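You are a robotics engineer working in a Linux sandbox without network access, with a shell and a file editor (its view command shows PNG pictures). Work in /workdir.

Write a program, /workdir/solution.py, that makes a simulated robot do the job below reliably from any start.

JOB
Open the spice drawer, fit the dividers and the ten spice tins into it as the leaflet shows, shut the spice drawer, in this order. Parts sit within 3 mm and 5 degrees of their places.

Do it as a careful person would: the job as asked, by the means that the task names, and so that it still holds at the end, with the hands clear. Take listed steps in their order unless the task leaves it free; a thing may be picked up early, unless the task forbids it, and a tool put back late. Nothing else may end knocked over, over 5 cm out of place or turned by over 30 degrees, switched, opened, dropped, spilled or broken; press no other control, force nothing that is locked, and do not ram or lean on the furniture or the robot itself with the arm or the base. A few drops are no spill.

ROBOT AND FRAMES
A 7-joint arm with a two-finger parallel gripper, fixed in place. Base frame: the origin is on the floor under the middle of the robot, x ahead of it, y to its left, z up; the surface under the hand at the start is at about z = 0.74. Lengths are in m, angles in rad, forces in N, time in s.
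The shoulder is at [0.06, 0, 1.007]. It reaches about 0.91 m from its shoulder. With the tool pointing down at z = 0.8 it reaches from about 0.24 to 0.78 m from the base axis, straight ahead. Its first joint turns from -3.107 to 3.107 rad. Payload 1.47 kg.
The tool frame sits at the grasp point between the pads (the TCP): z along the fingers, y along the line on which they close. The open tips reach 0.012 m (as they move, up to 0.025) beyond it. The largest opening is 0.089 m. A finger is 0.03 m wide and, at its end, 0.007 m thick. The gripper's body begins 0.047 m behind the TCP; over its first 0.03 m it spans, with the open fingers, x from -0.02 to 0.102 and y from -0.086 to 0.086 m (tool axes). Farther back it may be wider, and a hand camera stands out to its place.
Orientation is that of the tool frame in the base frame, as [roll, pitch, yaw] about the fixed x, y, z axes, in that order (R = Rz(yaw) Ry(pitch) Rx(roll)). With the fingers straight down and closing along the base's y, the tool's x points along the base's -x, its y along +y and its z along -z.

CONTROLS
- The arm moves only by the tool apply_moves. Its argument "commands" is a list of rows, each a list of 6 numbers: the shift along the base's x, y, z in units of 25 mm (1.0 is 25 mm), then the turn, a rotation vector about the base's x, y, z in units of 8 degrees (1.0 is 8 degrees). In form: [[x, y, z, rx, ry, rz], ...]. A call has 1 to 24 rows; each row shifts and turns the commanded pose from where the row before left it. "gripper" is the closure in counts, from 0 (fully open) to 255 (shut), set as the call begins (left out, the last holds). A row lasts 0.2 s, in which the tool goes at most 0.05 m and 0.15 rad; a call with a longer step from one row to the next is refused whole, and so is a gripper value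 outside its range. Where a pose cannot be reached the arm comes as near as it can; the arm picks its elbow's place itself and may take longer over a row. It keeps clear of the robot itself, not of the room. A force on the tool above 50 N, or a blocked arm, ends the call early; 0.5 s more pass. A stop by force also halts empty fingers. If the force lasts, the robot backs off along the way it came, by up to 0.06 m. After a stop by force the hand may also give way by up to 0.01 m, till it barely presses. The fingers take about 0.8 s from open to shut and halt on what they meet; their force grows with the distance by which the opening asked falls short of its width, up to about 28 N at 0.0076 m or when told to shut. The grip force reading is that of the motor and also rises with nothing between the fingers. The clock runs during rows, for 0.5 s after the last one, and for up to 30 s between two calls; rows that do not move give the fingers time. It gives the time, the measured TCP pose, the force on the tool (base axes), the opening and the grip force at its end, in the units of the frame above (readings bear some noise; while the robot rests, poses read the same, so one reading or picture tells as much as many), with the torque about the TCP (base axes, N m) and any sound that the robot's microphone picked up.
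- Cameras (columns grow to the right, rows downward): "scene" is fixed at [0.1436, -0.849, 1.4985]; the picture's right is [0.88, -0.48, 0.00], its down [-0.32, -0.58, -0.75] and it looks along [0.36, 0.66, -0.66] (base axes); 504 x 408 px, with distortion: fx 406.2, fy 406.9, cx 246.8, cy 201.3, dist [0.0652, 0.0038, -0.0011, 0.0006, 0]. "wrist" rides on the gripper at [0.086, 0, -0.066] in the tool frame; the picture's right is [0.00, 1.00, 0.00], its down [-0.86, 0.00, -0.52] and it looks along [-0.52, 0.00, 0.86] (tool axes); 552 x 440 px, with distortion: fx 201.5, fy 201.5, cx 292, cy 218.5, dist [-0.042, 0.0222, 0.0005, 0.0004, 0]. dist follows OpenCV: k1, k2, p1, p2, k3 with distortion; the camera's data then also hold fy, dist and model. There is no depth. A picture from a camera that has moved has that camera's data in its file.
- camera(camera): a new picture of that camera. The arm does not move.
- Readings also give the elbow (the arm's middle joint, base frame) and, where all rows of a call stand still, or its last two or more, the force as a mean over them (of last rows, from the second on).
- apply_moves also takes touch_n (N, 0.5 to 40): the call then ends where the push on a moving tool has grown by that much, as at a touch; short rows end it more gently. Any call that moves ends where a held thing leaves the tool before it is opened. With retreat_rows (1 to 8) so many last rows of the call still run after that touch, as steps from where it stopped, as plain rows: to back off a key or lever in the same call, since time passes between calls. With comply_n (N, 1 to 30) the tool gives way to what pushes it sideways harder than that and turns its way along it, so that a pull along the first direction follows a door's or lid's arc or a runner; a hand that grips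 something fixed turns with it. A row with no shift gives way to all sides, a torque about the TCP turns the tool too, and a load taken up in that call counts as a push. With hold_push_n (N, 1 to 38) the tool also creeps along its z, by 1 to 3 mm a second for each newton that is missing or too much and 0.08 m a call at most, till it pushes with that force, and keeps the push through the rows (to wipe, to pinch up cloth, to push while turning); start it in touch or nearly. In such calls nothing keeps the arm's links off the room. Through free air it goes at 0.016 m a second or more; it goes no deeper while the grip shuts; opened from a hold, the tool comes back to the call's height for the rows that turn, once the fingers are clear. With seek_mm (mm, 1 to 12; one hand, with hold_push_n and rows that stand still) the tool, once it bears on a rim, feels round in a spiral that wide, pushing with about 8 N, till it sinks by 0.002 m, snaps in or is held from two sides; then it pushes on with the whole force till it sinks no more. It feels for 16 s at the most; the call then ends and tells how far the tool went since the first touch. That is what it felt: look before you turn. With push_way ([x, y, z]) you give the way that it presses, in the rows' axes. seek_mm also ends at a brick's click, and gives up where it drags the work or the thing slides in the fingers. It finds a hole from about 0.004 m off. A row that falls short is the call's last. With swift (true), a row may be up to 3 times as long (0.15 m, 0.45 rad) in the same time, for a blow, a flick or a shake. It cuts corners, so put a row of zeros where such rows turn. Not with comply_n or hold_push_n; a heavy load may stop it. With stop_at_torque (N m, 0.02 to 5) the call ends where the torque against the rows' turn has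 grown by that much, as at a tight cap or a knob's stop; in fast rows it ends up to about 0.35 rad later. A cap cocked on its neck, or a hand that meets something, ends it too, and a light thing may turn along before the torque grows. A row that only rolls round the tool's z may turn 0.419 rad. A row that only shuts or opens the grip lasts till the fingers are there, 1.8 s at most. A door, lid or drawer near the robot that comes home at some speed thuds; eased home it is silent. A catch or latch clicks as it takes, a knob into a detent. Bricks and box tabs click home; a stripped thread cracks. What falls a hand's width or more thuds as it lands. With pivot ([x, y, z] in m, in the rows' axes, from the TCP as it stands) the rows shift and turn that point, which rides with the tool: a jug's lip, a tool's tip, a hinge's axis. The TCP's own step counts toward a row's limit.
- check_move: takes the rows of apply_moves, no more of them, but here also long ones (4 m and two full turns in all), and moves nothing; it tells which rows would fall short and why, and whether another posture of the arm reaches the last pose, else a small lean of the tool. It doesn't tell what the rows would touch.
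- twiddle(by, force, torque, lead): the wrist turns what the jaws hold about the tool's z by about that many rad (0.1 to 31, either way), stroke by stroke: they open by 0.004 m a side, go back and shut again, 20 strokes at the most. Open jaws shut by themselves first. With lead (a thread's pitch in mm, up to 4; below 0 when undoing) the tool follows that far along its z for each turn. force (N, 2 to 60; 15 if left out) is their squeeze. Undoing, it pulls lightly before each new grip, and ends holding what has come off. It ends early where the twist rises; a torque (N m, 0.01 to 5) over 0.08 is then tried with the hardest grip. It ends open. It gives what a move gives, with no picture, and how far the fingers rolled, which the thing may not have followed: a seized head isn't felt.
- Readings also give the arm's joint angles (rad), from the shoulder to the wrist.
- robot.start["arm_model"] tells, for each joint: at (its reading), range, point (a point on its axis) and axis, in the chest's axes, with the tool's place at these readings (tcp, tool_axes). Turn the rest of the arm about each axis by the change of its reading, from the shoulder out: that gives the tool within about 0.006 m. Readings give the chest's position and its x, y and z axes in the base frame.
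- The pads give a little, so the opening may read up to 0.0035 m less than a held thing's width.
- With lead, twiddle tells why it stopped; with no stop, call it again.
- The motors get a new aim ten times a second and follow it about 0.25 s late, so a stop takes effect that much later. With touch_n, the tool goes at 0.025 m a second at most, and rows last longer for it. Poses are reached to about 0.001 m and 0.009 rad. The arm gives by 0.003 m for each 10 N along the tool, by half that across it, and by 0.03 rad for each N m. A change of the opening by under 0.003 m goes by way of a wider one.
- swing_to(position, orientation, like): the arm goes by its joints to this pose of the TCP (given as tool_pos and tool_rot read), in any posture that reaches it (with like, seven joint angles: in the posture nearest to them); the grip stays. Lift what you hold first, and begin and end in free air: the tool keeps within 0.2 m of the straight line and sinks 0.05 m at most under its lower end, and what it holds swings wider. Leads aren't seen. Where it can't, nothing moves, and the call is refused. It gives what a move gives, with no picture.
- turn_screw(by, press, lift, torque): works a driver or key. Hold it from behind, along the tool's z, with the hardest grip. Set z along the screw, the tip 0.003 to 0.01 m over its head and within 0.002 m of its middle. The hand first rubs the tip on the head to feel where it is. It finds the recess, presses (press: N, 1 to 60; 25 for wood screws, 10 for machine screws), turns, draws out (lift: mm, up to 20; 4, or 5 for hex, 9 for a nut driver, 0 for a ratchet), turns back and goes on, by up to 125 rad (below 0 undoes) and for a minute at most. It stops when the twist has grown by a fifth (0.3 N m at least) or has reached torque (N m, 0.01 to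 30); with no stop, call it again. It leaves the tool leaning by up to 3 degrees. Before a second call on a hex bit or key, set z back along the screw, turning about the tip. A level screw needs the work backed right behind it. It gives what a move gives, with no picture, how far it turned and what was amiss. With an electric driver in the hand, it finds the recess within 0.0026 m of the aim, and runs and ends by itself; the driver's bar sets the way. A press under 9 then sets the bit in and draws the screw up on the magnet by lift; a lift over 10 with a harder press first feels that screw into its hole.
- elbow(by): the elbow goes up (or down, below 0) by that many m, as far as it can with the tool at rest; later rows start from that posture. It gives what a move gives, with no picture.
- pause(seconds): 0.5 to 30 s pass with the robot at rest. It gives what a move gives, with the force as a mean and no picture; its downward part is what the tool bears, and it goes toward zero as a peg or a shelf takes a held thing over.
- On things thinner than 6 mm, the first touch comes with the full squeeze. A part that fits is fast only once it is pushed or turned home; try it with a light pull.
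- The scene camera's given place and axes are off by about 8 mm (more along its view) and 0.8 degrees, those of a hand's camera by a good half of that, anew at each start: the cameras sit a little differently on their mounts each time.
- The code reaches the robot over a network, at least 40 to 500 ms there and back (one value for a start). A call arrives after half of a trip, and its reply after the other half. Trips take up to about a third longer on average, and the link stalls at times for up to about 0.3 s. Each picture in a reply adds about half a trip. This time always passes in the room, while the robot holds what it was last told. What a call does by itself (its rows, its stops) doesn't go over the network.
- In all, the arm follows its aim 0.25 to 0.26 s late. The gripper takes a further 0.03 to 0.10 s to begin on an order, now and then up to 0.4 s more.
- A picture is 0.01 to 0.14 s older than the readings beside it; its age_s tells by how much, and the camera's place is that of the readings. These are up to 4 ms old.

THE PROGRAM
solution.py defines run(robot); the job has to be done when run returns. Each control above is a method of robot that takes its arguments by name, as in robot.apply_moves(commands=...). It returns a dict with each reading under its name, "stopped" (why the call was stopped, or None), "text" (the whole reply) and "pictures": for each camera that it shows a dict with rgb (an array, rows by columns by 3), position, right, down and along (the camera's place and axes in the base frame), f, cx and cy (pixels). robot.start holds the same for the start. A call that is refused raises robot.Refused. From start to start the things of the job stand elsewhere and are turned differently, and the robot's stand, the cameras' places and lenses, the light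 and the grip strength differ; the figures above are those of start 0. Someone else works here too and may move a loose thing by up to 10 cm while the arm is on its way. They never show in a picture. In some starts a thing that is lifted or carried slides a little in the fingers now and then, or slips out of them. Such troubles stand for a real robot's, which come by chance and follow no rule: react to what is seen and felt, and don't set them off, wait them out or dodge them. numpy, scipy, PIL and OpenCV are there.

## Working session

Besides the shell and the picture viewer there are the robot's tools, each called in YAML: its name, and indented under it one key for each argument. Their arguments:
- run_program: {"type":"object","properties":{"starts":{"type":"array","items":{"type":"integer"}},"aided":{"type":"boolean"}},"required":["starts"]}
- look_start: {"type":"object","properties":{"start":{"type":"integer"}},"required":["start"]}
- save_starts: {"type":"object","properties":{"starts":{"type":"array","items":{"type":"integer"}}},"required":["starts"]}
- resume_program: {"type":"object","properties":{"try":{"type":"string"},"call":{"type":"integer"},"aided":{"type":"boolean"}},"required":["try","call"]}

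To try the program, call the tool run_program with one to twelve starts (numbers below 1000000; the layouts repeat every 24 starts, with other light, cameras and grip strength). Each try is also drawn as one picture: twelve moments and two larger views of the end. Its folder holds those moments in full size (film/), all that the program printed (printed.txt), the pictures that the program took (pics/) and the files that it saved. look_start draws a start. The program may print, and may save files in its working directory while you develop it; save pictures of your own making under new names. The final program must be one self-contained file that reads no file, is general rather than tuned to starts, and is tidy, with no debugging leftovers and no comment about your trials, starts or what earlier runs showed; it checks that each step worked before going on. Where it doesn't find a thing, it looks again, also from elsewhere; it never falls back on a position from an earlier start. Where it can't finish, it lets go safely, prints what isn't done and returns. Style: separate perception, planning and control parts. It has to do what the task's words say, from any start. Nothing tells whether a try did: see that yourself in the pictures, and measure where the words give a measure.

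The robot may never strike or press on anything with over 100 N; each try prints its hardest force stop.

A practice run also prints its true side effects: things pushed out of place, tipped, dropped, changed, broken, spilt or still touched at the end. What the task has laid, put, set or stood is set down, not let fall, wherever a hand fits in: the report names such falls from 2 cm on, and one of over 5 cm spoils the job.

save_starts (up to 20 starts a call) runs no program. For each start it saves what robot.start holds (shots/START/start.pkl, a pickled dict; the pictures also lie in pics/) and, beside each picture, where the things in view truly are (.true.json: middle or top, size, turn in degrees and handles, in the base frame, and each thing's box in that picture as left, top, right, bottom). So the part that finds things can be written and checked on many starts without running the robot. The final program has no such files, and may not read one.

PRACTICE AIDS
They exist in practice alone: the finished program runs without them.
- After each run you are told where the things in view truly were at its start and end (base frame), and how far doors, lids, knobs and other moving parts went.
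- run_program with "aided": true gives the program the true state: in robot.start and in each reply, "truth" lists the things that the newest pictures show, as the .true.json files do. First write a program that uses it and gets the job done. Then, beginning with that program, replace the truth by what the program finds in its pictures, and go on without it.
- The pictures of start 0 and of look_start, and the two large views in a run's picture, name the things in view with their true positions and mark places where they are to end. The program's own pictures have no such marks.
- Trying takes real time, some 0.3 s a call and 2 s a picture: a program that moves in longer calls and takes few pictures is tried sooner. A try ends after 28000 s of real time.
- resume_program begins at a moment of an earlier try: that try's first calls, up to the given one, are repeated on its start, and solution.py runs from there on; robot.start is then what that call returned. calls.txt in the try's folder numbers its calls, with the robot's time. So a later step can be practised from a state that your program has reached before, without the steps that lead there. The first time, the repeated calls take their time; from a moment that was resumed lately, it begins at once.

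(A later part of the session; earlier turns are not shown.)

```bash
cd /workdir; sed -n 365,586p src/c_plan.py
```

```text
                           TIN_RELEASE, obstacles)
        if tool is not None and upright_tin_grasp(replace(world.opened(), tins={**world.tins, name: place}), name):
            return tool
    return None


def divider_grasp(pose, length, obstacles, depths=(DIVIDER_GRIP, SHALLOW_GRIP)):
    """From above. A short divider is taken by its half away from the camera, as the long one will cross its middle."""
    offsets = (0, GUIDE_PITCH) if length == LONG else (0.031, 0.024, 0.036)
    yaws = sorted((pose.yaw, pose.yaw + np.pi), key=lambda yaw: abs(twist(hand_pose(pose.p, yaw))))
    for depth, lean in product(depths, np.radians([0, 7, 14])):
        grasp = first_clear([pinch(pose.p + HIGH / 2 * Z + offset * heading(yaw), yaw, lean, depth, THICK)
                             for yaw in yaws for offset in offsets], DIVIDER_OPENING, obstacles)
        if grasp is not None:
            return grasp
    return None


def racked_grasp(world, slot, **options):
    others = replace(world, racked={k: length for k, length in world.racked.items() if k != slot})
    return divider_grasp(rack_slot(world.rack, slot), world.racked[slot], others.obstacles(), **options)


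def stray_grasp(world, stray):
    """The usual grasp on a loose divider, if that stands upright and has not resisted it."""
    if is_standing(stray.pose) and stray.setbacks < 2:
        return divider_grasp(Pose.upright(*stray.pose.p, stray.pose.yaw), stray.length, world.obstacles([stray]))
    return None


def rack_grasp(rack):
    """The tool on the pair of ribs in the rack's middle."""
    yaw = min((rack.yaw, rack.yaw + np.pi), key=lambda yaw: abs(twist(hand_pose(rack.p, yaw))))
    return pinch(rack.p + (RACK_TOP - rack.p[2]) * Z, yaw, 0, 0.008, RIB_PAIR)


def rack_places(world, clear_of=()):
    """Free places for the rack beside the open drawer, the nearest first, each with the allowance for missing it."""
    moves = product(np.arange(-8, 9) / 100, np.arange(-6, 15) / 100, np.radians([0, 12, -12, 24, -24]))
    shape = world.rack.local(np.vstack([solid.surface(0.012) for solid in world.rack_solids()]))
    staying = surroundings(world.cabinet) + world.tin_solids()
    for x, y, yaw in sorted(moves, key=lambda move: np.hypot(*move[:2]) + 0.1 * abs(move[2])):
        place, slack = world.rack @ Pose.upright(x, y, 0, yaw), 0.006 if any((x, y, yaw)) else 0.0
        points = place.world(shape)
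        on_table = world.cabinet.local(points[points[:, 2] < RACK_FLOOR])[:, 0].min() > TABLE_X[0] + 0.01
        if (keeps_off(points, clear_of, 0.04) and not blocks_drawer(world.cabinet, points, 0.005 + 1.5 * slack)
                and (not slack or on_table and keeps_off(points, staying, 0.01))):
            yield place, slack


def plan_rack_place(world):
    """The nearest place at which the rack clears the drawer and leaves every divider within grasp, or None."""
    for place, slack in rack_places(world):
        if all(racked_grasp(replace(world.opened(), rack=place @ Pose.upright(0, np.sign(slot - 2) * slack), tins={}), slot,
                            depths=[DIVIDER_GRIP]) for slot in (4, 0, 3, 1)):
            return place
    return None


def plan_rack_retreat(world, stray):
    """A place for the rack that gives room to a divider on the table close beside it, or None."""
    points = stray.solid.surface(0.005)
    if points[:, 2].min() > TABLE_Z + 0.004 or keeps_off(points, world.rack_solids(), 0.02):
        return None
    if not keeps_off(arm_points(rack_grasp(world.rack), RIB_PAIR + 0.011), world.stray_solids(), 0.003):
        return None
    return next((place for place, _ in rack_places(world, [stray.solid]) if suits_arm(rack_grasp(place))), None)


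# ======================================================================================
# Planning: parts that have fallen
# ======================================================================================

RANDOM = np.random.default_rng(0)
JUT, LEDGE_GRIP = 0.016, 0.016      # how far a divider juts out from the drawer's front, and how much of it is then gripped


@dataclass
class Grasp:
    tool: Pose
    opening: float
    width: float        # of what comes between the pads
    cost: float


def is_standing(pose):
    return abs(pose.R[2, 0]) < 0.03 and pose.R[2, 2] > 0.993


def sits_in(pose, place):
    """Whether a divider stands in the guides of a place, at whatever depth."""
    ends = place.local(pose.world([(-SHORT / 2, 0, 0), (0, 0, 0), (SHORT / 2, 0, 0)]))
    return pose.R[2, 2] > 0.99 and np.abs(ends[:, 1]).max() < 0.003 and abs(ends[1, 0]) < 0.009 and ends[:, 2].max() < HIGH / 2


def variations(*sizes, count):
    """Rows of random numbers up to these sizes, of either sign; many of them are zero."""
    return RANDOM.uniform(-1, 1, (count, len(sizes))) * (RANDOM.random((count, len(sizes))) < 0.6) * sizes


def grasps_on_divider(solid):
    """Grasps across a divider's thickness from either edge, and across its height from either face."""
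    for entry, closing, width, cost in ((Z, Y, THICK, 0.0), (-Z, Y, THICK, 1.5), (Y, Z, HIGH, 0.3), (-Y, Z, HIGH, 0.3)):
        side = solid.pose @ Pose(entry * solid.half, np.column_stack([np.cross(entry, closing), closing, -entry]))
        depth, sizes, openings = ((0.019, (solid.half[0] + 0.003, 0.005, 0.009, 0.5, 0.8), (0.014, 0.02, 0.028)) if width == THICK else
                                  (0.002, (solid.half[0] - 0.008, 0.003, 0, 0.2, 0.8), (0.046, 0.05, 0.056)))
        for along, aside, shallow, roll, pitch in variations(*sizes, count=4000 if side.R[2, 2] < -0.05 else 0):
            frame = side.nudged((along, aside, 0, 0, 0, RANDOM.integers(2) * np.pi)).nudged((0, 0, 0, roll, pitch, 0))
            if pitch > -0.35:
                yield Grasp(backed_off(frame, tip_reach(width) - depth + abs(shallow)), RANDOM.choice(openings), width,
                            cost + np.abs([along, aside, shallow, roll, pitch]) @ (5, 20, 50, 1.5, 1))


def grasps_on_tin(solid):
    """Grasps across a tin's girth; those after which it can be stood up at once cost less."""
    axis = solid.pose.R[:, 2]
    free_yaw = 0.3 / max(np.hypot(*axis[:2]), 0.1)
    for along, aside, shallow, roll, lean, skew in variations(0.028, 0.006, 0.007, 0.25, 1.0, free_yaw, count=6000):
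        yaw = np.arctan2(axis[1], axis[0]) + RANDOM.integers(2) * np.pi + skew
        frame = hand_pose(solid.pose.p + (along + 0.005) * axis, yaw, lean, yaw + np.pi).nudged((0, aside, 0, roll, 0, 0))
        needed = righting_lean(axis @ frame.R)
        tilt = abs(needed - np.clip(needed, *LEAN_RANGE))
        cost = 3 * tilt if tilt < MOST_TILT - 0.05 else 2 + abs(abs(needed) - np.pi / 2)
        yield Grasp(backed_off(frame, tip_reach(2 * TIN_RADIUS) - 0.012 + abs(shallow)), RANDOM.choice((0.052, 0.057, 0.066)), 2 * TIN_RADIUS,
                    cost + np.abs([along, aside, shallow, roll, axis @ frame.R[:, 1]]) @ (25, 20, 50, 2, 2))


def clear_grasps(grasps, solid, obstacles, chance=0.0):
    """Those grasps on a part that the hand has a way to and room to shut in: but for some chance, the cheap, upright and roomy ones first."""
    grasps = [grasp for grasp in grasps if grasp.tool.R[2, 2] < -0.55]
    if not grasps:
        return
    obstacles = sorted(obstacles, key=lambda other: other.distance(solid.pose.p))
    near = [solid] + [other for other in obstacles if other.distance(solid.pose.p) < solid.half.max() + 0.06]
    rooms = clearance(np.array([grasp.tool.world(pad_points(grasp.opening)) for grasp in grasps]), near).min(1)
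    costs = [grasp.cost + 2 * grasp.tool.R[2, 2] + 0.1 * abs(twist(grasp.tool)) + chance * RANDOM.random() for grasp in grasps]
    for k in np.argsort(costs - 250 * np.minimum(rooms, 0.006)):
        tool, opening, width = grasps[k].tool, grasps[k].opening, grasps[k].width
        if rooms[k] > 0.001 and keeps_off(tool.world(hand_points(width)), obstacles, 0.0) and has_way(tool, opening, [solid, *obstacles]):
            yield grasps[k]


def plan_grasp(solid, obstacles, setbacks=0):
    """A good grasp on a divider or tin however it lies, or None; the more setbacks there were, the more it is varied."""
    grasps = (grasps_on_tin if isinstance(solid, Cylinder) else grasps_on_divider)(solid)
    return next(clear_grasps(grasps, solid, obstacles, 2.0 * setbacks), None)


def pushes_on(solid, way):
    """Poses of the shut fingertips just behind a part, from which they can push it along a level way."""
    points, across = solid.surface(0.005), np.cross(Z, way)
    behind = points[(solid.distance(points - 0.004 * way) > 0.002) & (solid.distance(points - 0.003 * Z) < 0.001)]
    for aside, lean in variations(1, 0.6, count=800 if len(behind) else 0):
        point, quarters = RANDOM.choice(behind), RANDOM.integers(4)
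        deep, wide = np.roll((0.015, 0.007), quarters)
        tips = point - (deep + 0.005) * way + aside * (wide - 0.002) * across - 0.004 * Z
        tool = hand_pose(tips, np.arctan2(way[1], way[0]) + quarters * np.pi / 2, lean, RANDOM.integers(4) * np.pi / 4 + solid.pose.yaw)
        yield Grasp(backed_off(tool, tip_reach(0)), 0.0, 0.0, 20 * abs((point - solid.pose.p) @ across) + 15 * (point[2] - TABLE_Z) + 0.3 * abs(aside))


def plan_push(solid, obstacles):
    """A start and a stroke for shifting a cramped part, if possible unhindered and to where it can be gripped; both None if there is none."""
    points, longest = solid.surface(0.005), solid.pose.R[:, solid.half.argmax()]
    obstacles = sorted(obstacles, key=lambda other: other.distance(solid.pose.p))

    def hindered(stroke):
        swept = points + np.linspace(0, 1, 12)[:, None, None] * stroke
        return any(other.distance(swept).min() < min(other.distance(points).min(), 0) - 0.002 for other in obstacles)

    pushes = []
    for length, quarters in product((0.025, 0.05), (0, 2, 1, 3)):
        way = heading(np.arctan2(longest[1], longest[0]) + quarters * np.pi / 2)
        starts = islice(clear_grasps(pushes_on(solid, way), solid, obstacles), 100)
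        start = next((push for push in starts if all(has_way(push.tool.shifted(gone * way), 0.0, obstacles, 0.0025)
                                                     for gone in np.arange(length + 0.005, -0.006, -0.01))), None)
        if start is not None:
            free = not hindered(length * way)
            if free and plan_grasp(solid.shifted(length * way), obstacles):
                return start, (length + 0.005) * way
            pushes.append((free + RANDOM.random(), (start, (length + 0.005) * way)))
    return max(pushes, default=(0, (None, None)), key=lambda pair: pair[0])[1]


def squared_up(held, width):
    """A part's pose in the tool's frame once the pads have centred it and turned it parallel to them."""
    if width > HIGH:
        return Pose(held.p * (1, 0, 1), turn(-righting_lean(held.R[:, 2]) * Y) @ np.diag([-1.0, 1.0, -1.0]))
    across = held.R[:, np.abs(held.R[1]).argmax()]
    pads, swing = (tip_reach(width) - 0.006) * Z, turn(turn_onto(across, np.sign(across[1]) * Y))
    return Pose((pads + swing @ (held.p - pads)) * (1, 0, 1), swing @ held.R)


def abreast(cabinet, limit):
    """The y in the cabinet's frame that is nearest to the robot, within a limit."""
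    return float(np.clip(cabinet.local(SHOULDER)[1], -limit, limit))


def ledge_place(world, length, held):
    """A divider that is held flat, laid along the top of the drawer's front with its upper edge jutting over the tray."""
    normal = -np.sign(held.R[2, 1]) * Z
    middle = (PANEL_X[1] + JUT - HIGH / 2, abreast(world.cabinet, PANEL_HALF - length / 2), PANEL_Z[1] + THICK / 2)
    return world.drawer @ Pose(np.array(middle), np.column_stack([np.cross(normal, X), normal, X]))


def ledge_grasp(world, place):
    """The tool that reaches back over the tray for that jutting edge; its lower finger lifts the edge a little before the pads pinch it."""
    corner = world.drawer.world((PANEL_X[0], world.drawer.local(place.p)[1], PANEL_Z[1]))
    tools = [hand_pose(corner, world.cabinet.yaw + side * np.pi / 2, np.radians(55), world.cabinet.yaw + np.pi) for side in (1, -1)]
    tool, lifted, pinching = min(tools, key=lambda tool: abs(twist(tool))), np.radians(8), 0.013
    edge = (np.ptp(PANEL_X) + JUT) * world.drawer.R @ (np.cos(lifted), 0, np.sin(lifted))
    return tool.shifted(edge).nudged((0, np.sign(tool.R[2, 1]) * pinching / 2, LEDGE_GRIP - tip_reach(pinching), 0, 0, 0))


def standing_place(world, length, held):
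    """A free place on the cabinet's top at which to let go of a held divider: upright, or, if it is upside down, so that it lies down."""
    roll = 0.0 if held.R[2, 2] < 0 else np.pi - 0.6
    for x in (0.065, 0.1, 0.135):
        middle = np.array([x, abreast(world.cabinet, CABINET_HALF - length / 2), CABINET_TOP + HIGH / 2 * abs(np.cos(roll))])
        places = [world.cabinet @ Pose(middle, turn(roll * Y) @ turn(side * np.pi / 2 * Z)) for side in (1, -1)]
        if clearance(places[0].p, world.stray_solids()) > 0.03:
            break
    return min(places, key=lambda place: abs(twist(place @ held.inverse())))
```

```bash
cd /workdir; sed -n 1,540p src/e_job.py
```

```text
# ======================================================================================
# The job
# ======================================================================================

# Where the hand looks from, in the cabinet's frame: x, y, z and the yaw of its camera.
CABINET_VIEWS = [(-0.02, -0.14, 1.02, np.pi / 2), (0.0, 0.0, 1.0, np.pi), (-0.02, 0.14, 1.02, -np.pi / 2)]
LEAFLET_VIEWS = [(-0.03, 0.29, 1.0, -np.pi / 2), (0.02, 0.24, 0.97, -np.pi / 2), (0.0, 0.15, 1.0, np.pi / 2)]
TIN_VIEWS = [(-0.09, -0.06, 1.0, np.pi), (-0.06, -0.38, 1.0, 2.5), (0.06, -0.36, 1.0, np.pi / 2)]
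FURTHER_VIEWS = [[(-0.1, 0.3, 1.0, np.pi)], [(-0.12, -0.2, 0.95, np.pi / 2), (-0.15, -0.5, 0.95, 2.3)], [(0.12, -0.3, 0.98, 1.2)],
                 [(0.0, 0.35, 1.0, -np.pi / 2), (-0.15, 0.1, 0.98, -np.pi / 2)]]
DRAWER_VIEWS = [(-0.07, -0.03, 0.94, -np.pi / 2), (-0.09, 0.0, 0.93, np.pi), (-0.07, 0.03, 0.94, np.pi / 2)]


class Job:
    def __init__(self, robot):
        self.arm, self.world = Arm(robot), World()
        self.first_scene = View(robot.start["pictures"]["scene"], Camera())
        self.plan = None            # the tins' names, cell by cell
        self.rack_home = None       # where the rack stood at first
        self.shut_views = []

    # ---- Getting about ----

    def travel(self, goal, opening=None, load=np.zeros((0, 3)), without=()):
        arm = self.arm
        for attempt in range(3):
            if attempt == 2 or (arm.contorted and not arm.gripped):
                self.go_home()
            route = plan_route(arm.aim, goal, max(arm.opening, opening or 0), self.world.obstacles(without), load)
            if arm.move(route, opening=opening):
                raise Unfinished("the arm met something on its way")
            if np.linalg.norm(arm.pose.p - route[-1].p) < 0.012:
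                return

    def rise(self, by, stride=None):
        self.arm.move([drawn_in(self.arm.aim.shifted(by * Z))], stride)

    def go_home(self):
        self.arm.move([drawn_in(self.arm.pose.at_height(max(self.arm.pose.p[2], 1.04)))])
        self.arm.swing(self.world.cabinet.world((-0.17, 0.05, 1.1)))

    def look_with(self, tool):
        self.travel(tool, None if self.arm.gripped else FULL_OPENING)
        return self.arm.look()

    def look_from(self, x, y, z, yaw):
        return self.look_with(viewpoint(self.world.cabinet.world((x, y, z)), self.world.cabinet.yaw + yaw))

    def look_round(self, point, spin):
        return [self.look_with(tool) for tool in viewpoints_round(point, self.world.obstacles(), spin)]

    def take(self, grasp, width, opening, tolerance=0.0015):
        """Come down round a part and grip it; tells whether it is held."""
        arm = self.arm
        if not arm.move([grasp.shifted(0.03 * Z)], touch=8, opening=opening):
            arm.settle(grasp.shifted(0.03 * Z), 0.0025, tries=2)
            arm.move([grasp], touch=4)
        if arm.pose.p[2] < grasp.p[2] + 0.004:
            arm.settle(grasp, tolerance, tries=2)
            if arm.squeeze(width):
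                return True
            arm.open(opening)
        self.rise(HOVER)
        return False

    # ---- Finding things ----

    def find_cabinet(self):
        """Find the cabinet from afar, then measure it, and the wrist camera's mount, from three sides."""
        world, views = self.world, [self.first_scene]
        for _ in range(3):
            world.cabinet, score = search_cabinet(views)
            self.go_home()
            if score < 0.7:
                world.cabinet, _ = search_cabinet([self.arm.look_at_scene()])
            for _ in range(2):
                guess, self.shut_views = world.cabinet, [self.look_from(*spot) for spot in CABINET_VIEWS]
                world.cabinet, fit = fit_cabinet(self.shut_views, search_cabinet(self.shut_views, guess)[0])
                if np.linalg.norm(world.cabinet.p - guess.p) < 0.025 or fit.support < 0.5:
                    break
            if fit.support > 0.68:
                world.white = table_colour(self.shut_views, world.cabinet, 0.0)
                return
            self.arm.camera.error, views = np.zeros(6), []
            for angle in np.radians([-60, -15, 30, 75]):
                self.arm.move([drawn_in(self.arm.pose.at_height(1.15))])
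                self.arm.swing(SHOULDER + 0.55 * heading(angle) + 0.15 * Z)
                views.append(self.arm.look())
        raise Unfinished("the spice drawer was not found")

    def read_leaflet(self):
        for spot in LEAFLET_VIEWS:
            self.shut_views.append(self.look_from(*spot))
            if self.world.rack is None:
                self.spot_rack(self.shut_views[-1])
            self.plan = read_plan(self.shut_views[-1], self.world.cabinet, self.world.white)
            if self.plan:
                return
        raise Unfinished("the leaflet could not be read")

    def spot_rack(self, view, near=None):
        """Look for the rack in a view, on the cabinet's left or near a guess; tells whether it is there."""
        world = self.world
        if near is None:
            plane, yaws = Plane(world.cabinet, (-0.42, 0.3), (-0.1, 0.65), 0.003), world.cabinet.yaw + np.radians(np.arange(-60, 61, 2))
        else:
            plane, yaws = Plane(near, (-0.2, 0.2), (-0.2, 0.2), 0.002), near.yaw + np.radians(np.arange(-14, 15, 2))
        rack, score = locate_rack(view, plane, yaws, world.racked, world.white, world.hiders())
        if score > 0.4:
            world.rack = rack
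        return score > 0.4

    def find_rack(self):
        for spot in [(-0.1, 0.3, 1.02, np.pi), *LEAFLET_VIEWS]:
            if self.spot_rack(self.look_from(*spot)):
                return
        raise Unfinished("the rack with the dividers was not found")

    def look_at_rack(self):
        """Look from above whether the rack is still near its place."""
        self.travel(rack_grasp(self.world.rack).shifted(0.1 * Z), RIB_PAIR + 0.011)
        return self.spot_rack(self.arm.look(), self.world.rack)

    def find_tins(self, names, at_hand=()):
        """Look over the table till these tins are all found, beginning with the views at hand."""
        world, missing, views = self.world, set(names), []
        plane = Plane(world.cabinet.at_height(TABLE_Z + TIN_HEIGHT), (TABLE_X[0] - 0.02, 0.38), (TABLE_Y[0] - 0.02, TABLE_Y[1]), 0.002)
        for spots in [TIN_VIEWS, *FURTHER_VIEWS]:
            views += at_hand if at_hand and not views else [self.look_from(*spot) for spot in spots]
            found = locate_tins(views, plane, names, world.white, world.hiders(names) + world.rack_solids())
            world.tins.update(found)
            missing -= set(found)
            if missing <= set(world.tins):
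                break
        for name in sorted(missing):
            self.find_tin(name, world.tins[name].p if name in world.tins else world.cabinet.world((-0.1, -0.3, TRAY_FLOOR)))

    def spot_tin(self, name, within):
        """Look for an upright tin near where it is thought to be; tells whether it is there."""
        world, view = self.world, self.arm.look()
        if world.in_tray(world.tins[name]):
            self.check_slide(view)
        plane = Plane(world.tins[name].shifted(TIN_HEIGHT / 2 * Z), (-within, within), (-within, within), 0.0015)
        found = locate_tins([view], plane, [name], world.white, world.hiders([name]))
        world.tins.update(found)
        return bool(found)

    def search(self, locate, near, what):
        """Look round a point, round whatever is glimpsed from there and then elsewhere, till locate is sure of a pose."""
        if self.world.slide > 0.002:
            self.look_at_drawer()
        for point in search_points(self.world, near):
            for spin in (0.0, 0.4, -0.4):
                pose, sure = locate(self.look_round(point, spin), point)
                if pose is None:
                    break
                if sure and np.linalg.norm(pose.p - point) < 0.06:
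                    return pose
                point = pose.p
        raise Unfinished(f"{what} was not found")

    def find_tin(self, name, near):
        """Find a tin however it stands or lies."""
        world = self.world

        def locate(views, point):
            plane = Plane(Pose.upright(*point[:2], TABLE_Z + TIN_HEIGHT), (-0.25, 0.25), (-0.25, 0.25), 0.002)
            hiders = world.hiders([name]) + world.rack_solids()
            standing = locate_tins(views, plane, [name], world.white, hiders)
            if standing:
                return standing[name], True
            return locate_fallen_tin(views, point, name, world.white, world.backdrop(name), hiders + [table_solid(world.cabinet)])

        world.tins[name] = self.search(locate, near, f"the {name} tin")

    def find_stray(self, stray):
        """Find a loose divider however it stands or lies."""
        def locate(views, point):
            return locate_fallen_divider(views, point, stray.length, self.world.white, self.world.backdrop(stray))

        if stray.setbacks and not keeps_off(stray.solid.surface(), self.world.rack_solids(), 0.03):
            self.look_at_rack()
        stray.pose, stray.stale = self.search(locate, stray.pose.p, "a divider"), False

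    def check_slide(self, view, solids=()):
        world = self.world
        slide = locate_drawer(view, world.cabinet, world.slide, [*world.tin_solids(), *solids])
        if slide is not None:
            world.move_drawer(slide)

    def look_at_drawer(self):
        self.check_slide(self.look_from(-0.09, 0.0, 0.97, np.pi))

    # ---- Parts that have fallen ----

    def leave_slipped(self):
        """Take the hand away from a part that has left it; gives the point at which to look for that."""
        beneath = self.arm.pose.at_height(TRAY_FLOOR).p
        self.rise(HOVER, self.arm.SLOW)
        return beneath

    def reach_in(self, grasp):
        """Bring the hand towards a grasp along its own axis; tells whether it got there, or nearly."""
        arm = self.arm
        self.travel(backed_off(grasp.tool, HOVER), grasp.opening)
        if not arm.move([backed_off(grasp.tool, 0.025)], arm.SLOW, touch=3):
            arm.settle(backed_off(grasp.tool, 0.025), 0.001, tries=3)
            arm.move([backed_off(grasp.tool, -0.008 if grasp.width == HIGH else 0)], 0.003, touch=3)
        return grasp.tool.local(arm.pose.p)[2] > (-0.0005 if grasp.width == HIGH else -0.005)

    def grip_fallen(self, solid, grasp):
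        """Grip a part however it lies; gives its pose in the tool's frame, or None."""
        arm = self.arm
        if self.reach_in(grasp):
            if arm.squeeze(grasp.width):
                return squared_up(arm.pose.inverse() @ solid.pose, grasp.width)
            arm.open(grasp.opening)
        arm.move([drawn_in(backed_off(arm.aim, HOVER))], arm.SLOW)
        return None

    def shift_fallen(self, solid, obstacles):
        """Push a part that lies where it cannot be gripped."""
        arm, (start, stroke) = self.arm, plan_push(solid, obstacles)
        if start is None:
            return
        if self.reach_in(start):
            arm.move([start.tool.shifted(stroke)], 0.003, touch=6)
            arm.move([arm.aim.shifted(-0.005 * unit(stroke))])
        arm.move([drawn_in(backed_off(arm.aim, HOVER))], arm.SLOW)

    def lift_out(self):
        """Lift the held part from among its neighbours, upward or along the hand, and let go if it is caught there."""
        arm = self.arm
        if all(arm.move([drawn_in(arm.aim.shifted(0.045 * way))], 0.005, touch=8) for way in (Z, -arm.aim.R[:, 2])):
            arm.open(arm.gripped + 0.006)
            arm.move([drawn_in(backed_off(arm.aim, 0.03))], arm.SLOW)
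            raise Slipped

    # ---- The rack ----

    def drag_rack(self, goal, tolerance=0.01):
        arm, world = self.arm, self.world
        for _ in range(5):
            expected = world.rack
            if not self.look_at_rack():
                self.find_rack()
            elif np.linalg.norm(world.rack.world((0, 0.1, 0)) - goal.world((0, 0.1, 0))) + np.linalg.norm(world.rack.p - goal.p) < tolerance:
                return
            elif np.linalg.norm(world.rack.p - expected.p) < 0.015 and self.take(rack_grasp(world.rack), RIB_PAIR, RIB_PAIR + 0.011):
                held = arm.pose.inverse() @ world.rack
                try:
                    arm.move([goal @ held.inverse()], arm.SLOW, touch=12)
                    arm.settle(goal @ held.inverse(), 0.002, tries=1)
                except Slipped:
                    pass
                world.rack = Pose.upright(*(arm.pose @ held).p[:2], 0, (arm.pose @ held).yaw)
                arm.open(RIB_PAIR + 0.011)
        raise Unfinished("the rack could not be moved")

    def make_way(self):
        """Move the rack and the tins out of the drawer's way, and look that it is clear."""
        world = self.world
        for _ in range(8):
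            place = plan_rack_place(world)
            if place is None:
                raise Unfinished("there is no room for the rack beside the open drawer")
            in_way, rack_stays = tins_to_move(world), np.allclose(place.p, world.rack.p) and np.allclose(place.R, world.rack.R)
            if rack_stays and not in_way:
                return
            if not rack_stays:
                self.drag_rack(place)
            for name in in_way:
                self.park_tin(name)
            self.find_tins(list(TIN_COLOURS))
        raise Unfinished("the drawer's way could not be cleared")

    def return_rack(self):
        self.drag_rack(self.rack_home, 0.025)

    # ---- The drawer ----

    def slide_drawer(self, slide):
        """Take the handle, bring the drawer near one end of its travel and ease it against the stop."""
        arm, world = self.arm, self.world
        grasp = handle_grasp(world.cabinet, world.slide)
        self.travel(grasp.shifted(0.09 * Z), HANDLE_OPENING)
        if not self.take(grasp, 2 * HANDLE_RADIUS, HANDLE_OPENING, 0.002):
            return
        start, before, outward = arm.aim, world.slide, -world.cabinet.R[:, 0]
        beyond = 0.004 if slide else -0.004
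        try:
            for _ in range(3):
                if not arm.move([start.shifted((slide - before - 2 * beyond) * outward)], touch=12):
                    break
            arm.move([start.shifted((slide - before + beyond) * outward)], arm.CREEP / 2, touch=5)
        except Slipped:
            pass
        world.move_drawer(float(np.clip(before + (arm.pose.p - start.p) @ outward, 0, TRAVEL)))
        arm.open(HANDLE_OPENING)
        self.rise(0.09)

    def open_drawer(self):
        world = self.world
        for _ in range(3):
            self.slide_drawer(TRAVEL)
            if world.slide > TRAVEL - 0.01:
                views = [self.look_from(*spot) for spot in DRAWER_VIEWS]
                world.cabinet, slide, fit = calibrate(self.shut_views, views, world.cabinet, world.slide, (6, 4, 3, 2, 2), world.tin_solids())
                world.move_drawer(slide)
                if fit.support > 0.6 and slide > TRAVEL - 0.005:
                    return
        raise Unfinished("the drawer did not open")

    def keep_drawer_open(self):
        if self.world.slide < TRAVEL - 0.006:
            self.look_at_drawer()
        if self.world.slide < TRAVEL - 0.006:
            self.slide_drawer(TRAVEL)

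    def shut_drawer(self):
        world = self.world
        for _ in range(3):
            self.slide_drawer(0.0)
            self.check_slide(self.look_from(-0.06, 0.0, 0.93, -np.pi / 2))
            if world.slide < 0.002:
                return
        raise Unfinished("the drawer did not shut")

    # ---- The dividers ----

    def take_standing(self, planned, expected, length, view, without=()):
        """Grip an upright divider that the view shows near its expected pose; gives its pose in the tool's frame, or None."""
        arm, world = self.arm, self.world
        pose, fit = fit_standing_divider([wood_view(view, world.white)], expected, length, world.hiders(without))
        if fit.support < 0.7 or np.linalg.norm(pose.p - expected.p) > 0.008 or abs(wrap(pose.yaw - expected.yaw)) > 0.1:
            return None
        if not self.take(pose @ expected.inverse() @ planned, THICK, DIVIDER_OPENING):
            return None
        return arm.pose.inverse() @ Pose.upright(*pose.p, hand_angles(arm.pose)[0])

    def take_racked(self, slot):
        """Grip a divider in the rack; one that does not stand there as it should counts as loose from then on."""
        world, expected = self.world, self.world.rack
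        planned, held = racked_grasp(world, slot), None
        if planned is not None:
            self.travel(planned.shifted(HOVER * Z), DIVIDER_OPENING)
            view = self.arm.look()
            if self.spot_rack(view, expected) and np.linalg.norm(world.rack.p - expected.p) > 0.012:
                return None
            held = self.take_standing(world.rack @ expected.inverse() @ planned, rack_slot(world.rack, slot), world.racked[slot], view)
        stray = Stray(rack_slot(world.rack, slot), world.racked.pop(slot), stale=True)
        if held is None:
            world.strays.append(stray)
        else:
            self.rise(0.025, self.arm.SLOW)
        return held

    def stand_divider(self, held, length):
        """Put the held divider down on the cabinet's top, minding that it may hang lower than it is thought to."""
        arm, world = self.arm, self.world
        place = standing_place(world, length, held)
        tool = place @ held.inverse()
        self.travel(tool.shifted(0.07 * Z), load=Box(held, (length / 2, THICK, HIGH / 2 + 0.04)).surface())
        for _ in range(2):
            arm.move([tool.shifted(-0.02 * Z)], 0.004, touch=7)
            if arm.pose.p[2] < tool.p[2] + 0.004:
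                break
        arm.open(THICK + 0.005)
        arm.open(DIVIDER_OPENING)
        arm.move([drawn_in(backed_off(arm.aim, 0.035))], 0.005)
        world.strays.append(Stray(place, length, stale=True))

    def turn_up(self, held, length):
        """Lay a divider that is held flat on the drawer's front and grip its upper edge; gives its pose in the tool's frame."""
        arm, world = self.arm, self.world
        self.travel((ledge_place(world, length, held) @ held.inverse()).shifted(0.025 * Z), load=divider_solid(held, length).surface())
        self.check_slide(arm.look(), [divider_solid(arm.pose @ held, length)])
        place = ledge_place(world, length, held)
        tool = place @ held.inverse()
        if not arm.move([tool.shifted(0.008 * Z)], 0.004, touch=3):
            arm.settle(tool.shifted(0.008 * Z), 0.001)
            arm.move([tool.shifted(-0.008 * Z)], arm.CREEP, touch=3)
        arm.open(FLAT_OPENING)
        self.rise(0.03, arm.SLOW)
        grasp = ledge_grasp(world, place)
        self.travel(backed_off(grasp, 0.04), LEDGE_OPENING)
        if not arm.move([grasp], 0.004, touch=3):
            arm.settle(grasp, 0.001)
            arm.move([grasp], opening=0.0, dwell=3)
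            self.rise(0.03, arm.SLOW)
            if arm.squeeze(THICK):
                return Pose((tip_reach(THICK) - LEDGE_GRIP + HIGH / 2) * Z, np.diag([-1.0, 1.0, -1.0]))
        arm.move([backed_off(arm.aim, 0.04)], arm.SLOW)
        raise Slipped

    def right_divider(self, stray, grasp):
        """Pick up a divider however it lies and stand it up, or else come a step nearer to that."""
        held = self.grip_fallen(stray.solid, grasp)
        if held is None:
            stray.setbacks, stray.stale = stray.setbacks + 1, True
            return
        self.world.strays.remove(stray)
        self.lift_out()
        self.stand_divider(self.turn_up(held, stray.length) if grasp.width == HIGH else held, stray.length)

    def free_divider(self, stray):
        """Give a cramped divider room: move the rack away from it, or else it from its neighbours."""
        place = plan_rack_retreat(self.world, stray)
        if place is None:
            self.shift_fallen(stray.solid, self.world.solids([stray]))
        else:
            self.drag_rack(place)

    def take_stray(self, stray, planned):
        """Grip a loose divider that stands upright; gives its pose in the tool's frame, or None."""
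        self.travel(planned.shifted(HOVER * Z), DIVIDER_OPENING)
        held = self.take_standing(planned, Pose.upright(*stray.pose.p, stray.pose.yaw), stray.length, self.arm.look(), [stray])
        if held is None:
            stray.setbacks, stray.stale = stray.setbacks + 1, True
        else:
            self.world.strays.remove(stray)
            self.rise(0.025, self.arm.SLOW)
        return held

    def fetch_divider(self, length):
        """Get a divider of this length into the hand, or else come a step nearer to that; gives its pose in the tool's frame, or None."""
        world = self.world
        strays = [stray for stray in world.strays if stray.length == length]
        for stray in sorted(strays, key=lambda stray: not world.blocks_tray(stray)):
            planned = stray_grasp(world, stray)
            if planned is not None:
                return self.take_stray(stray, planned)
            grasp = plan_grasp(stray.solid, world.solids([stray]), stray.setbacks)
            if grasp is not None:
                self.right_divider(stray, grasp)
                return None
            stray.stale = True
            if world.blocks_tray(stray):
                self.free_divider(stray)
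                return None
        slots = [slot for slot in sorted(world.racked, reverse=True) if world.racked[slot] == length]
        free = [slot for slot in slots if racked_grasp(world, slot)]
        if free or not strays:
            return self.take_racked((free or slots)[0])
        self.free_divider(strays[0])
        return None

    def see_held_divider(self, held, length):
        """The held divider's pose in the tool's frame as the camera shows it, or None if it has swung out of its place."""
        view = self.arm.look()
        pose, fit = fit_held(wood_view(view, self.world.white), view.tool @ held, partial(divider_outline, length),
                             partial(divider_solid, length=length), edge_on=length == SHORT)
        self.check_slide(view, [divider_solid(pose, length)])
        return view.tool.inverse() @ pose if fit.support > 0.6 else held if fit.support > 0.4 else None

    def ease_in(self, held):
        """Work the held divider down past the tray's rim, giving way wherever it catches; tells whether it is through."""
        arm, step = self.arm, -0.0007 * Z
        for _ in range(28):
            arm.move([arm.aim.shifted(step)], dwell=2)
            pose = arm.pose @ held
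            foot, along = pose.world(-HIGH / 2 * Z), pose.R[:, 0]
            if foot[2] < TRAY_TOP - 0.008:
                return True
            tipping = np.cross(along, Z) @ (arm.torque + np.cross(arm.pose.p - foot, arm.force))
            caught = np.sign(tipping) if abs(tipping) > 0.06 else 0
            load = max(abs(tipping) / 0.12, arm.force[2] / 3)
            step = 0.0002 * np.clip(arm.force, -5, 5) * (1, 1, 0) - 0.0005 * caught * along - 0.0015 * np.clip(1.5 - load, -0.5, 1) * Z
        return False

    def insert_divider(self, index, held):
        """Bring the held divider into its guides and down to the tray's floor; tells whether it got there."""
        arm, world = self.arm, self.world
        length = divider_places(world.drawer)[index][1]

        def tool_for(foot):
            return divider_places(world.drawer)[index][0].at_height(foot + HIGH / 2) @ held.inverse()

        for _ in range(3):
            self.travel(tool_for(PANEL_Z[1] + 0.012), load=sagging(divider_solid(held, length)))
            held = self.see_held_divider(held, length)
            if held is None:
                break
            arm.move([tool_for(TRAY_TOP + 0.011)], touch=3)
            arm.move([tool_for(TRAY_TOP - 0.009)], 0.0009, touch=1.8)
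            if self.ease_in(held):
                for _ in range(3):
                    arm.move([arm.aim.at_height(tool_for(TRAY_FLOOR - 0.004).p[2])], 0.003, touch=7)
                    if arm.pose.p[2] < tool_for(TRAY_FLOOR + 0.018).p[2]:
                        return True
            arm.move([arm.aim.at_height(tool_for(TRAY_TOP + 0.012).p[2])], arm.SLOW)
        return False

    def press_home(self, place):
        """Press a divider down with the shut fingertips; tells whether its top then is at its height."""
        arm = self.arm
        tool = hand_pose(place.p + (HIGH / 2 + tip_reach(0)) * Z, place.yaw)
        self.travel(tool.shifted(0.025 * Z), 0.0)
        for _ in range(3):
            arm.move([tool.shifted(-0.006 * Z)], 0.004, touch=8)
            miss = arm.pose.p[2] - tool.p[2]
            self.rise(0.012)
            if abs(miss) < 0.002:
                break
        self.rise(0.03)
        return abs(miss) < 0.002

    def fit_divider(self, index):
        arm, world = self.arm, self.world
        for _ in range(24):
            for stray in world.strays:
                if stray.stale:
                    self.find_stray(stray)
            self.keep_drawer_open()
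            place, length = divider_places(world.drawer)[index]
            placed = next((stray for stray in world.strays if stray.length == length and stray.setbacks < 2 and sits_in(stray.pose, place)), None)
            try:
                if placed is None:
                    held = self.fetch_divider(length)
                    if held is not None and self.insert_divider(index, held):
                        arm.open(DIVIDER_RELEASE)
                        self.rise(0.03)
                        world.strays.append(Stray(divider_places(world.drawer)[index][0], length))
                    elif held is not None:
                        self.stand_divider(held, length)
                elif self.press_home(place):
                    world.strays.remove(placed)
                    world.fitted.add(index)
                    return
                else:
                    placed.setbacks, placed.stale = placed.setbacks + 1, True
            except Slipped:
                world.strays.append(Stray(Pose.upright(*self.leave_slipped()), length, stale=True))
        raise Unfinished("a divider could not be fitted")

    # ---- The tins ----

    def take_tin(self, name, choose_grasp):
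        """Follow an upright tin to where it is now and grip it; gives its pose in the tool's frame, or None."""
```

```bash
cd /workdir; grep -n "^def \|^class " src/b_see.py; awk '/^def levelled/,/^def locate_fallen_tin/' src/b_see.py | head -150
```

```text
6:class Camera:
13:class View:
92:class Plane:
140:def correlate(image, kernel):
144:def circle(radius, count=48):
149:def disc(radius):
157:def lines(segments, step):
167:def find_edges(view, pixels, normals, reach):
183:class Fit:
189:def fit_edges(views, outline, start, spread, reaches, solids=lambda values, view: (), camera=None):
232:def fit_pose(views, guess, outline, spread, reaches, solids=(), own_solid=None):
251:def fit_held(view, guess, outline, own_solid=None, edge_on=False):
262:def best_of(fits, margin=0.05):
267:def rod_outline(start, end, radius, eye):
277:def rectangle(x_range, half_width, z):
286:def search_cabinet(views, near=None):
315:def furniture_outline(slide, eye):
330:def furniture_edges(cabinet, slide, view):
335:def furniture_hiders(cabinet, slide):
340:def calibrate(shut_views, open_views, cabinet, slide, reaches, solids=()):
352:def fit_cabinet(views, guess):
363:def measure_slide(view, cabinet, slide, solids=(), reaches=(5, 3, 2)):
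375:def locate_drawer(view, cabinet, slide, solids):
386:def table_colour(views, cabinet, slide):
396:def colour_miss(colour, name):
405:def lid_colour(views, top, white, solids=()):
411:def search_lids(views, plane, solids):
425:def tin_outline(eye):
441:def locate_tins(views, plane, names, white, solids):
465:def woodiness(colours, white):
472:def search_rack(view, plane, filled, yaws, white, solids):
488:def wood_view(view, white):
494:def divider_outline(length, eye):
507:def fit_standing_divider(views, guess, length, solids):
514:def rack_outline(eye):
521:def search_bare_rack(view, plane, yaws, white, solids):
531:def locate_rack(view, plane, yaws, filled, white, solids):
551:class Silhouette:
576:def visual_hull(silhouettes, near):
586:def main_line(points, half_length, radius):
601:def climb(score, pose, steps, scales):
613:def votes_near(silhouettes, solid_at, region, pixels):
619:def levelled(pose, axes):
625:def notch_evidence(views, pose, length, solids):
645:def locate_fallen_divider(views, near, length, white, backdrop):
664:def tin_likeness(colours, name):
676:def lid_evidence(views, pose, name, white, solids):
692:def locate_fallen_tin(views, near, name, white, backdrop, solids):
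718:def read_plan(view, cabinet, white):
def levelled(pose, axes):
    """The pose turned till the steepest of these of its axes stands vertical, if that takes only a little."""
    swing = min((turn_onto(s * pose.R[:, k], Z) for k in axes for s in (1, -1)), key=np.linalg.norm)
    return Pose(pose.p, turn(swing) @ pose.R) if np.linalg.norm(swing) < 0.13 else pose


def notch_evidence(views, pose, length, solids):
    """How much the views speak for notches where this pose puts them, by the contrast along the divider's face and edge."""
    spots, level = (LONG_NOTCHES, 1) if length == LONG else ([0.0], -1)
    evidence = 0.0
    for view, spot in product(views, spots):
        eye = pose.local(view.eye)
        face = np.sign(eye[1]) * Y
        strips = [(face, [THICK / 2 * face + level * z * Z for z in (0.008, 0.011, 0.014, 0.017)]),
                  (level * Z, [y * Y + level * HIGH / 2 * Z for y in (-0.0012, 0, 0.0012)])]
        for normal, strip in strips:
            points = pose.world(np.array(strip)[:, None] + (spot + np.arange(-18, 19) * 0.001)[:, None] * X)
            facing, seen = unit(eye - spot * X - strip[1]) @ normal, view.sees(points, solids).all(1)
            if facing > 0.15 and seen.any():
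                profile = ndimage.uniform_filter1d(np.log(view.colours(points[seen]).clip(0) + 10).mean(0), 4, axis=0)
                before, at, after = profile[2:-22], profile[12:-12], profile[22:-2]
                contrast = np.linalg.norm(at - (before + after) / 2, axis=1) - np.linalg.norm(before - after, axis=1) / 2
                evidence += np.clip(contrast.max() / 0.2 - 1, -1, 1) * facing * seen.mean()
    return evidence


def locate_fallen_divider(views, near, length, white, backdrop):
    """The pose of a divider that lies somewhere near a point, or None, and whether that is more than a glimpse."""
    silhouettes = [Silhouette(view, woodiness(cv2.GaussianBlur(view.rgb, (0, 0), 0.6), white), *backdrop) for view in views]
    hull = visual_hull(silhouettes, near)
    if len(hull) < 30:
        return None, False
    rough = main_line(hull, length / 2, HIGH * 0.6)
    votes = votes_near(silhouettes, partial(divider_solid, length=length), Box(rough, (0.8 * length, HIGH, HIGH)), 9000)
    steps = np.diag([1, 1, 1, 2 / HIGH, 2 / length, 2 / length])
    _, pose = max((climb(lambda pose: votes(pose).sum(), rough.nudged((0, 0, 0, roll, 0, 0)), steps, (0.008, 0.004, 0.002, 0.001, 0.0005))
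                   for roll in np.radians(np.arange(0, 180, 30))), key=lambda pair: pair[0])
    if votes(pose).sum() < 0.45 * max(len(votes(pose)), 300):
        return rough, False
    score, level = climb(lambda pose: votes(pose).sum(), levelled(pose, (1, 2)), steps[:3], (0.001, 0.0005))
    pose = level if score > 0.96 * votes(pose).sum() else pose
    ways = (pose, pose.nudged((0, 0, 0, np.pi, 0, 0)))
    return max(ways, key=lambda way: notch_evidence(views, way, length, sum(backdrop, [])) + 0.05 * way.R[2, 2]), True


def tin_likeness(colours, name):
    """From 0 to 1, how much each relative colour looks like a tin's, in light or in shade."""
    def hue(colour):
        return np.log((colour[..., ::2] + 0.02) / (colour[..., 1:2] + 0.02))

    colours, own = np.maximum(colours, 0.01), np.array(TIN_COLOURS[name])
    size, light = np.linalg.norm(hue(own)), colours.mean(-1) / own.mean()
    depth = np.clip(hue(colours) @ hue(own) / size, np.maximum(0.65 * size / np.maximum(light, 1) ** 1.5, 0.08), 1.3 * size)
    miss = np.linalg.norm(hue(colours) - depth[..., None] * hue(own) / size, axis=-1) / (0.02 / colours.mean(-1) + 0.17 * depth)
    return np.clip(2.5 - 2 * miss, 0, 1) * np.clip(7 - light / 0.3, 0, 1) * np.clip(light / 0.2 - 1, 0, 1)


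def lid_evidence(views, pose, name, white, solids):
    """How clearly the seam and the colour of the end that z points to mark it as the lid."""
    seams, ends = [0.0], []
    for view in views:
        eye, rim = pose.local(view.eye), circle(TIN_RADIUS - 0.0003)[0]
        rings = pose.world(rim + (TIN_HEIGHT / 2 - LID_HEIGHT + np.arange(-7, 8) * 0.0005)[:, None, None] * Z)
        shown = (unit(eye - rim) * unit(rim)).sum(1) * view.sees(rings[7], solids) > 0.45
        if shown.sum() > 3:
            light = np.median(np.log(view.colours(rings[:, shown]).mean(-1).clip(5)), 1)
            seams.append((light[4:-4] - np.maximum(light[:-8], light[8:])).max())
        end = pose.world(disc(0.75 * TIN_RADIUS) + TIN_HEIGHT / 2 * Z)
        if unit(eye - TIN_HEIGHT / 2 * Z)[2] > 0.25:
            ends += list(tin_likeness(view.colours(end) / white, name)[view.sees(end, solids)] - 0.4)
    return 5 * max(seams) + sum(ends) / (len(ends) + 20)


def locate_fallen_tin(views, near, name, white, backdrop, solids):
```

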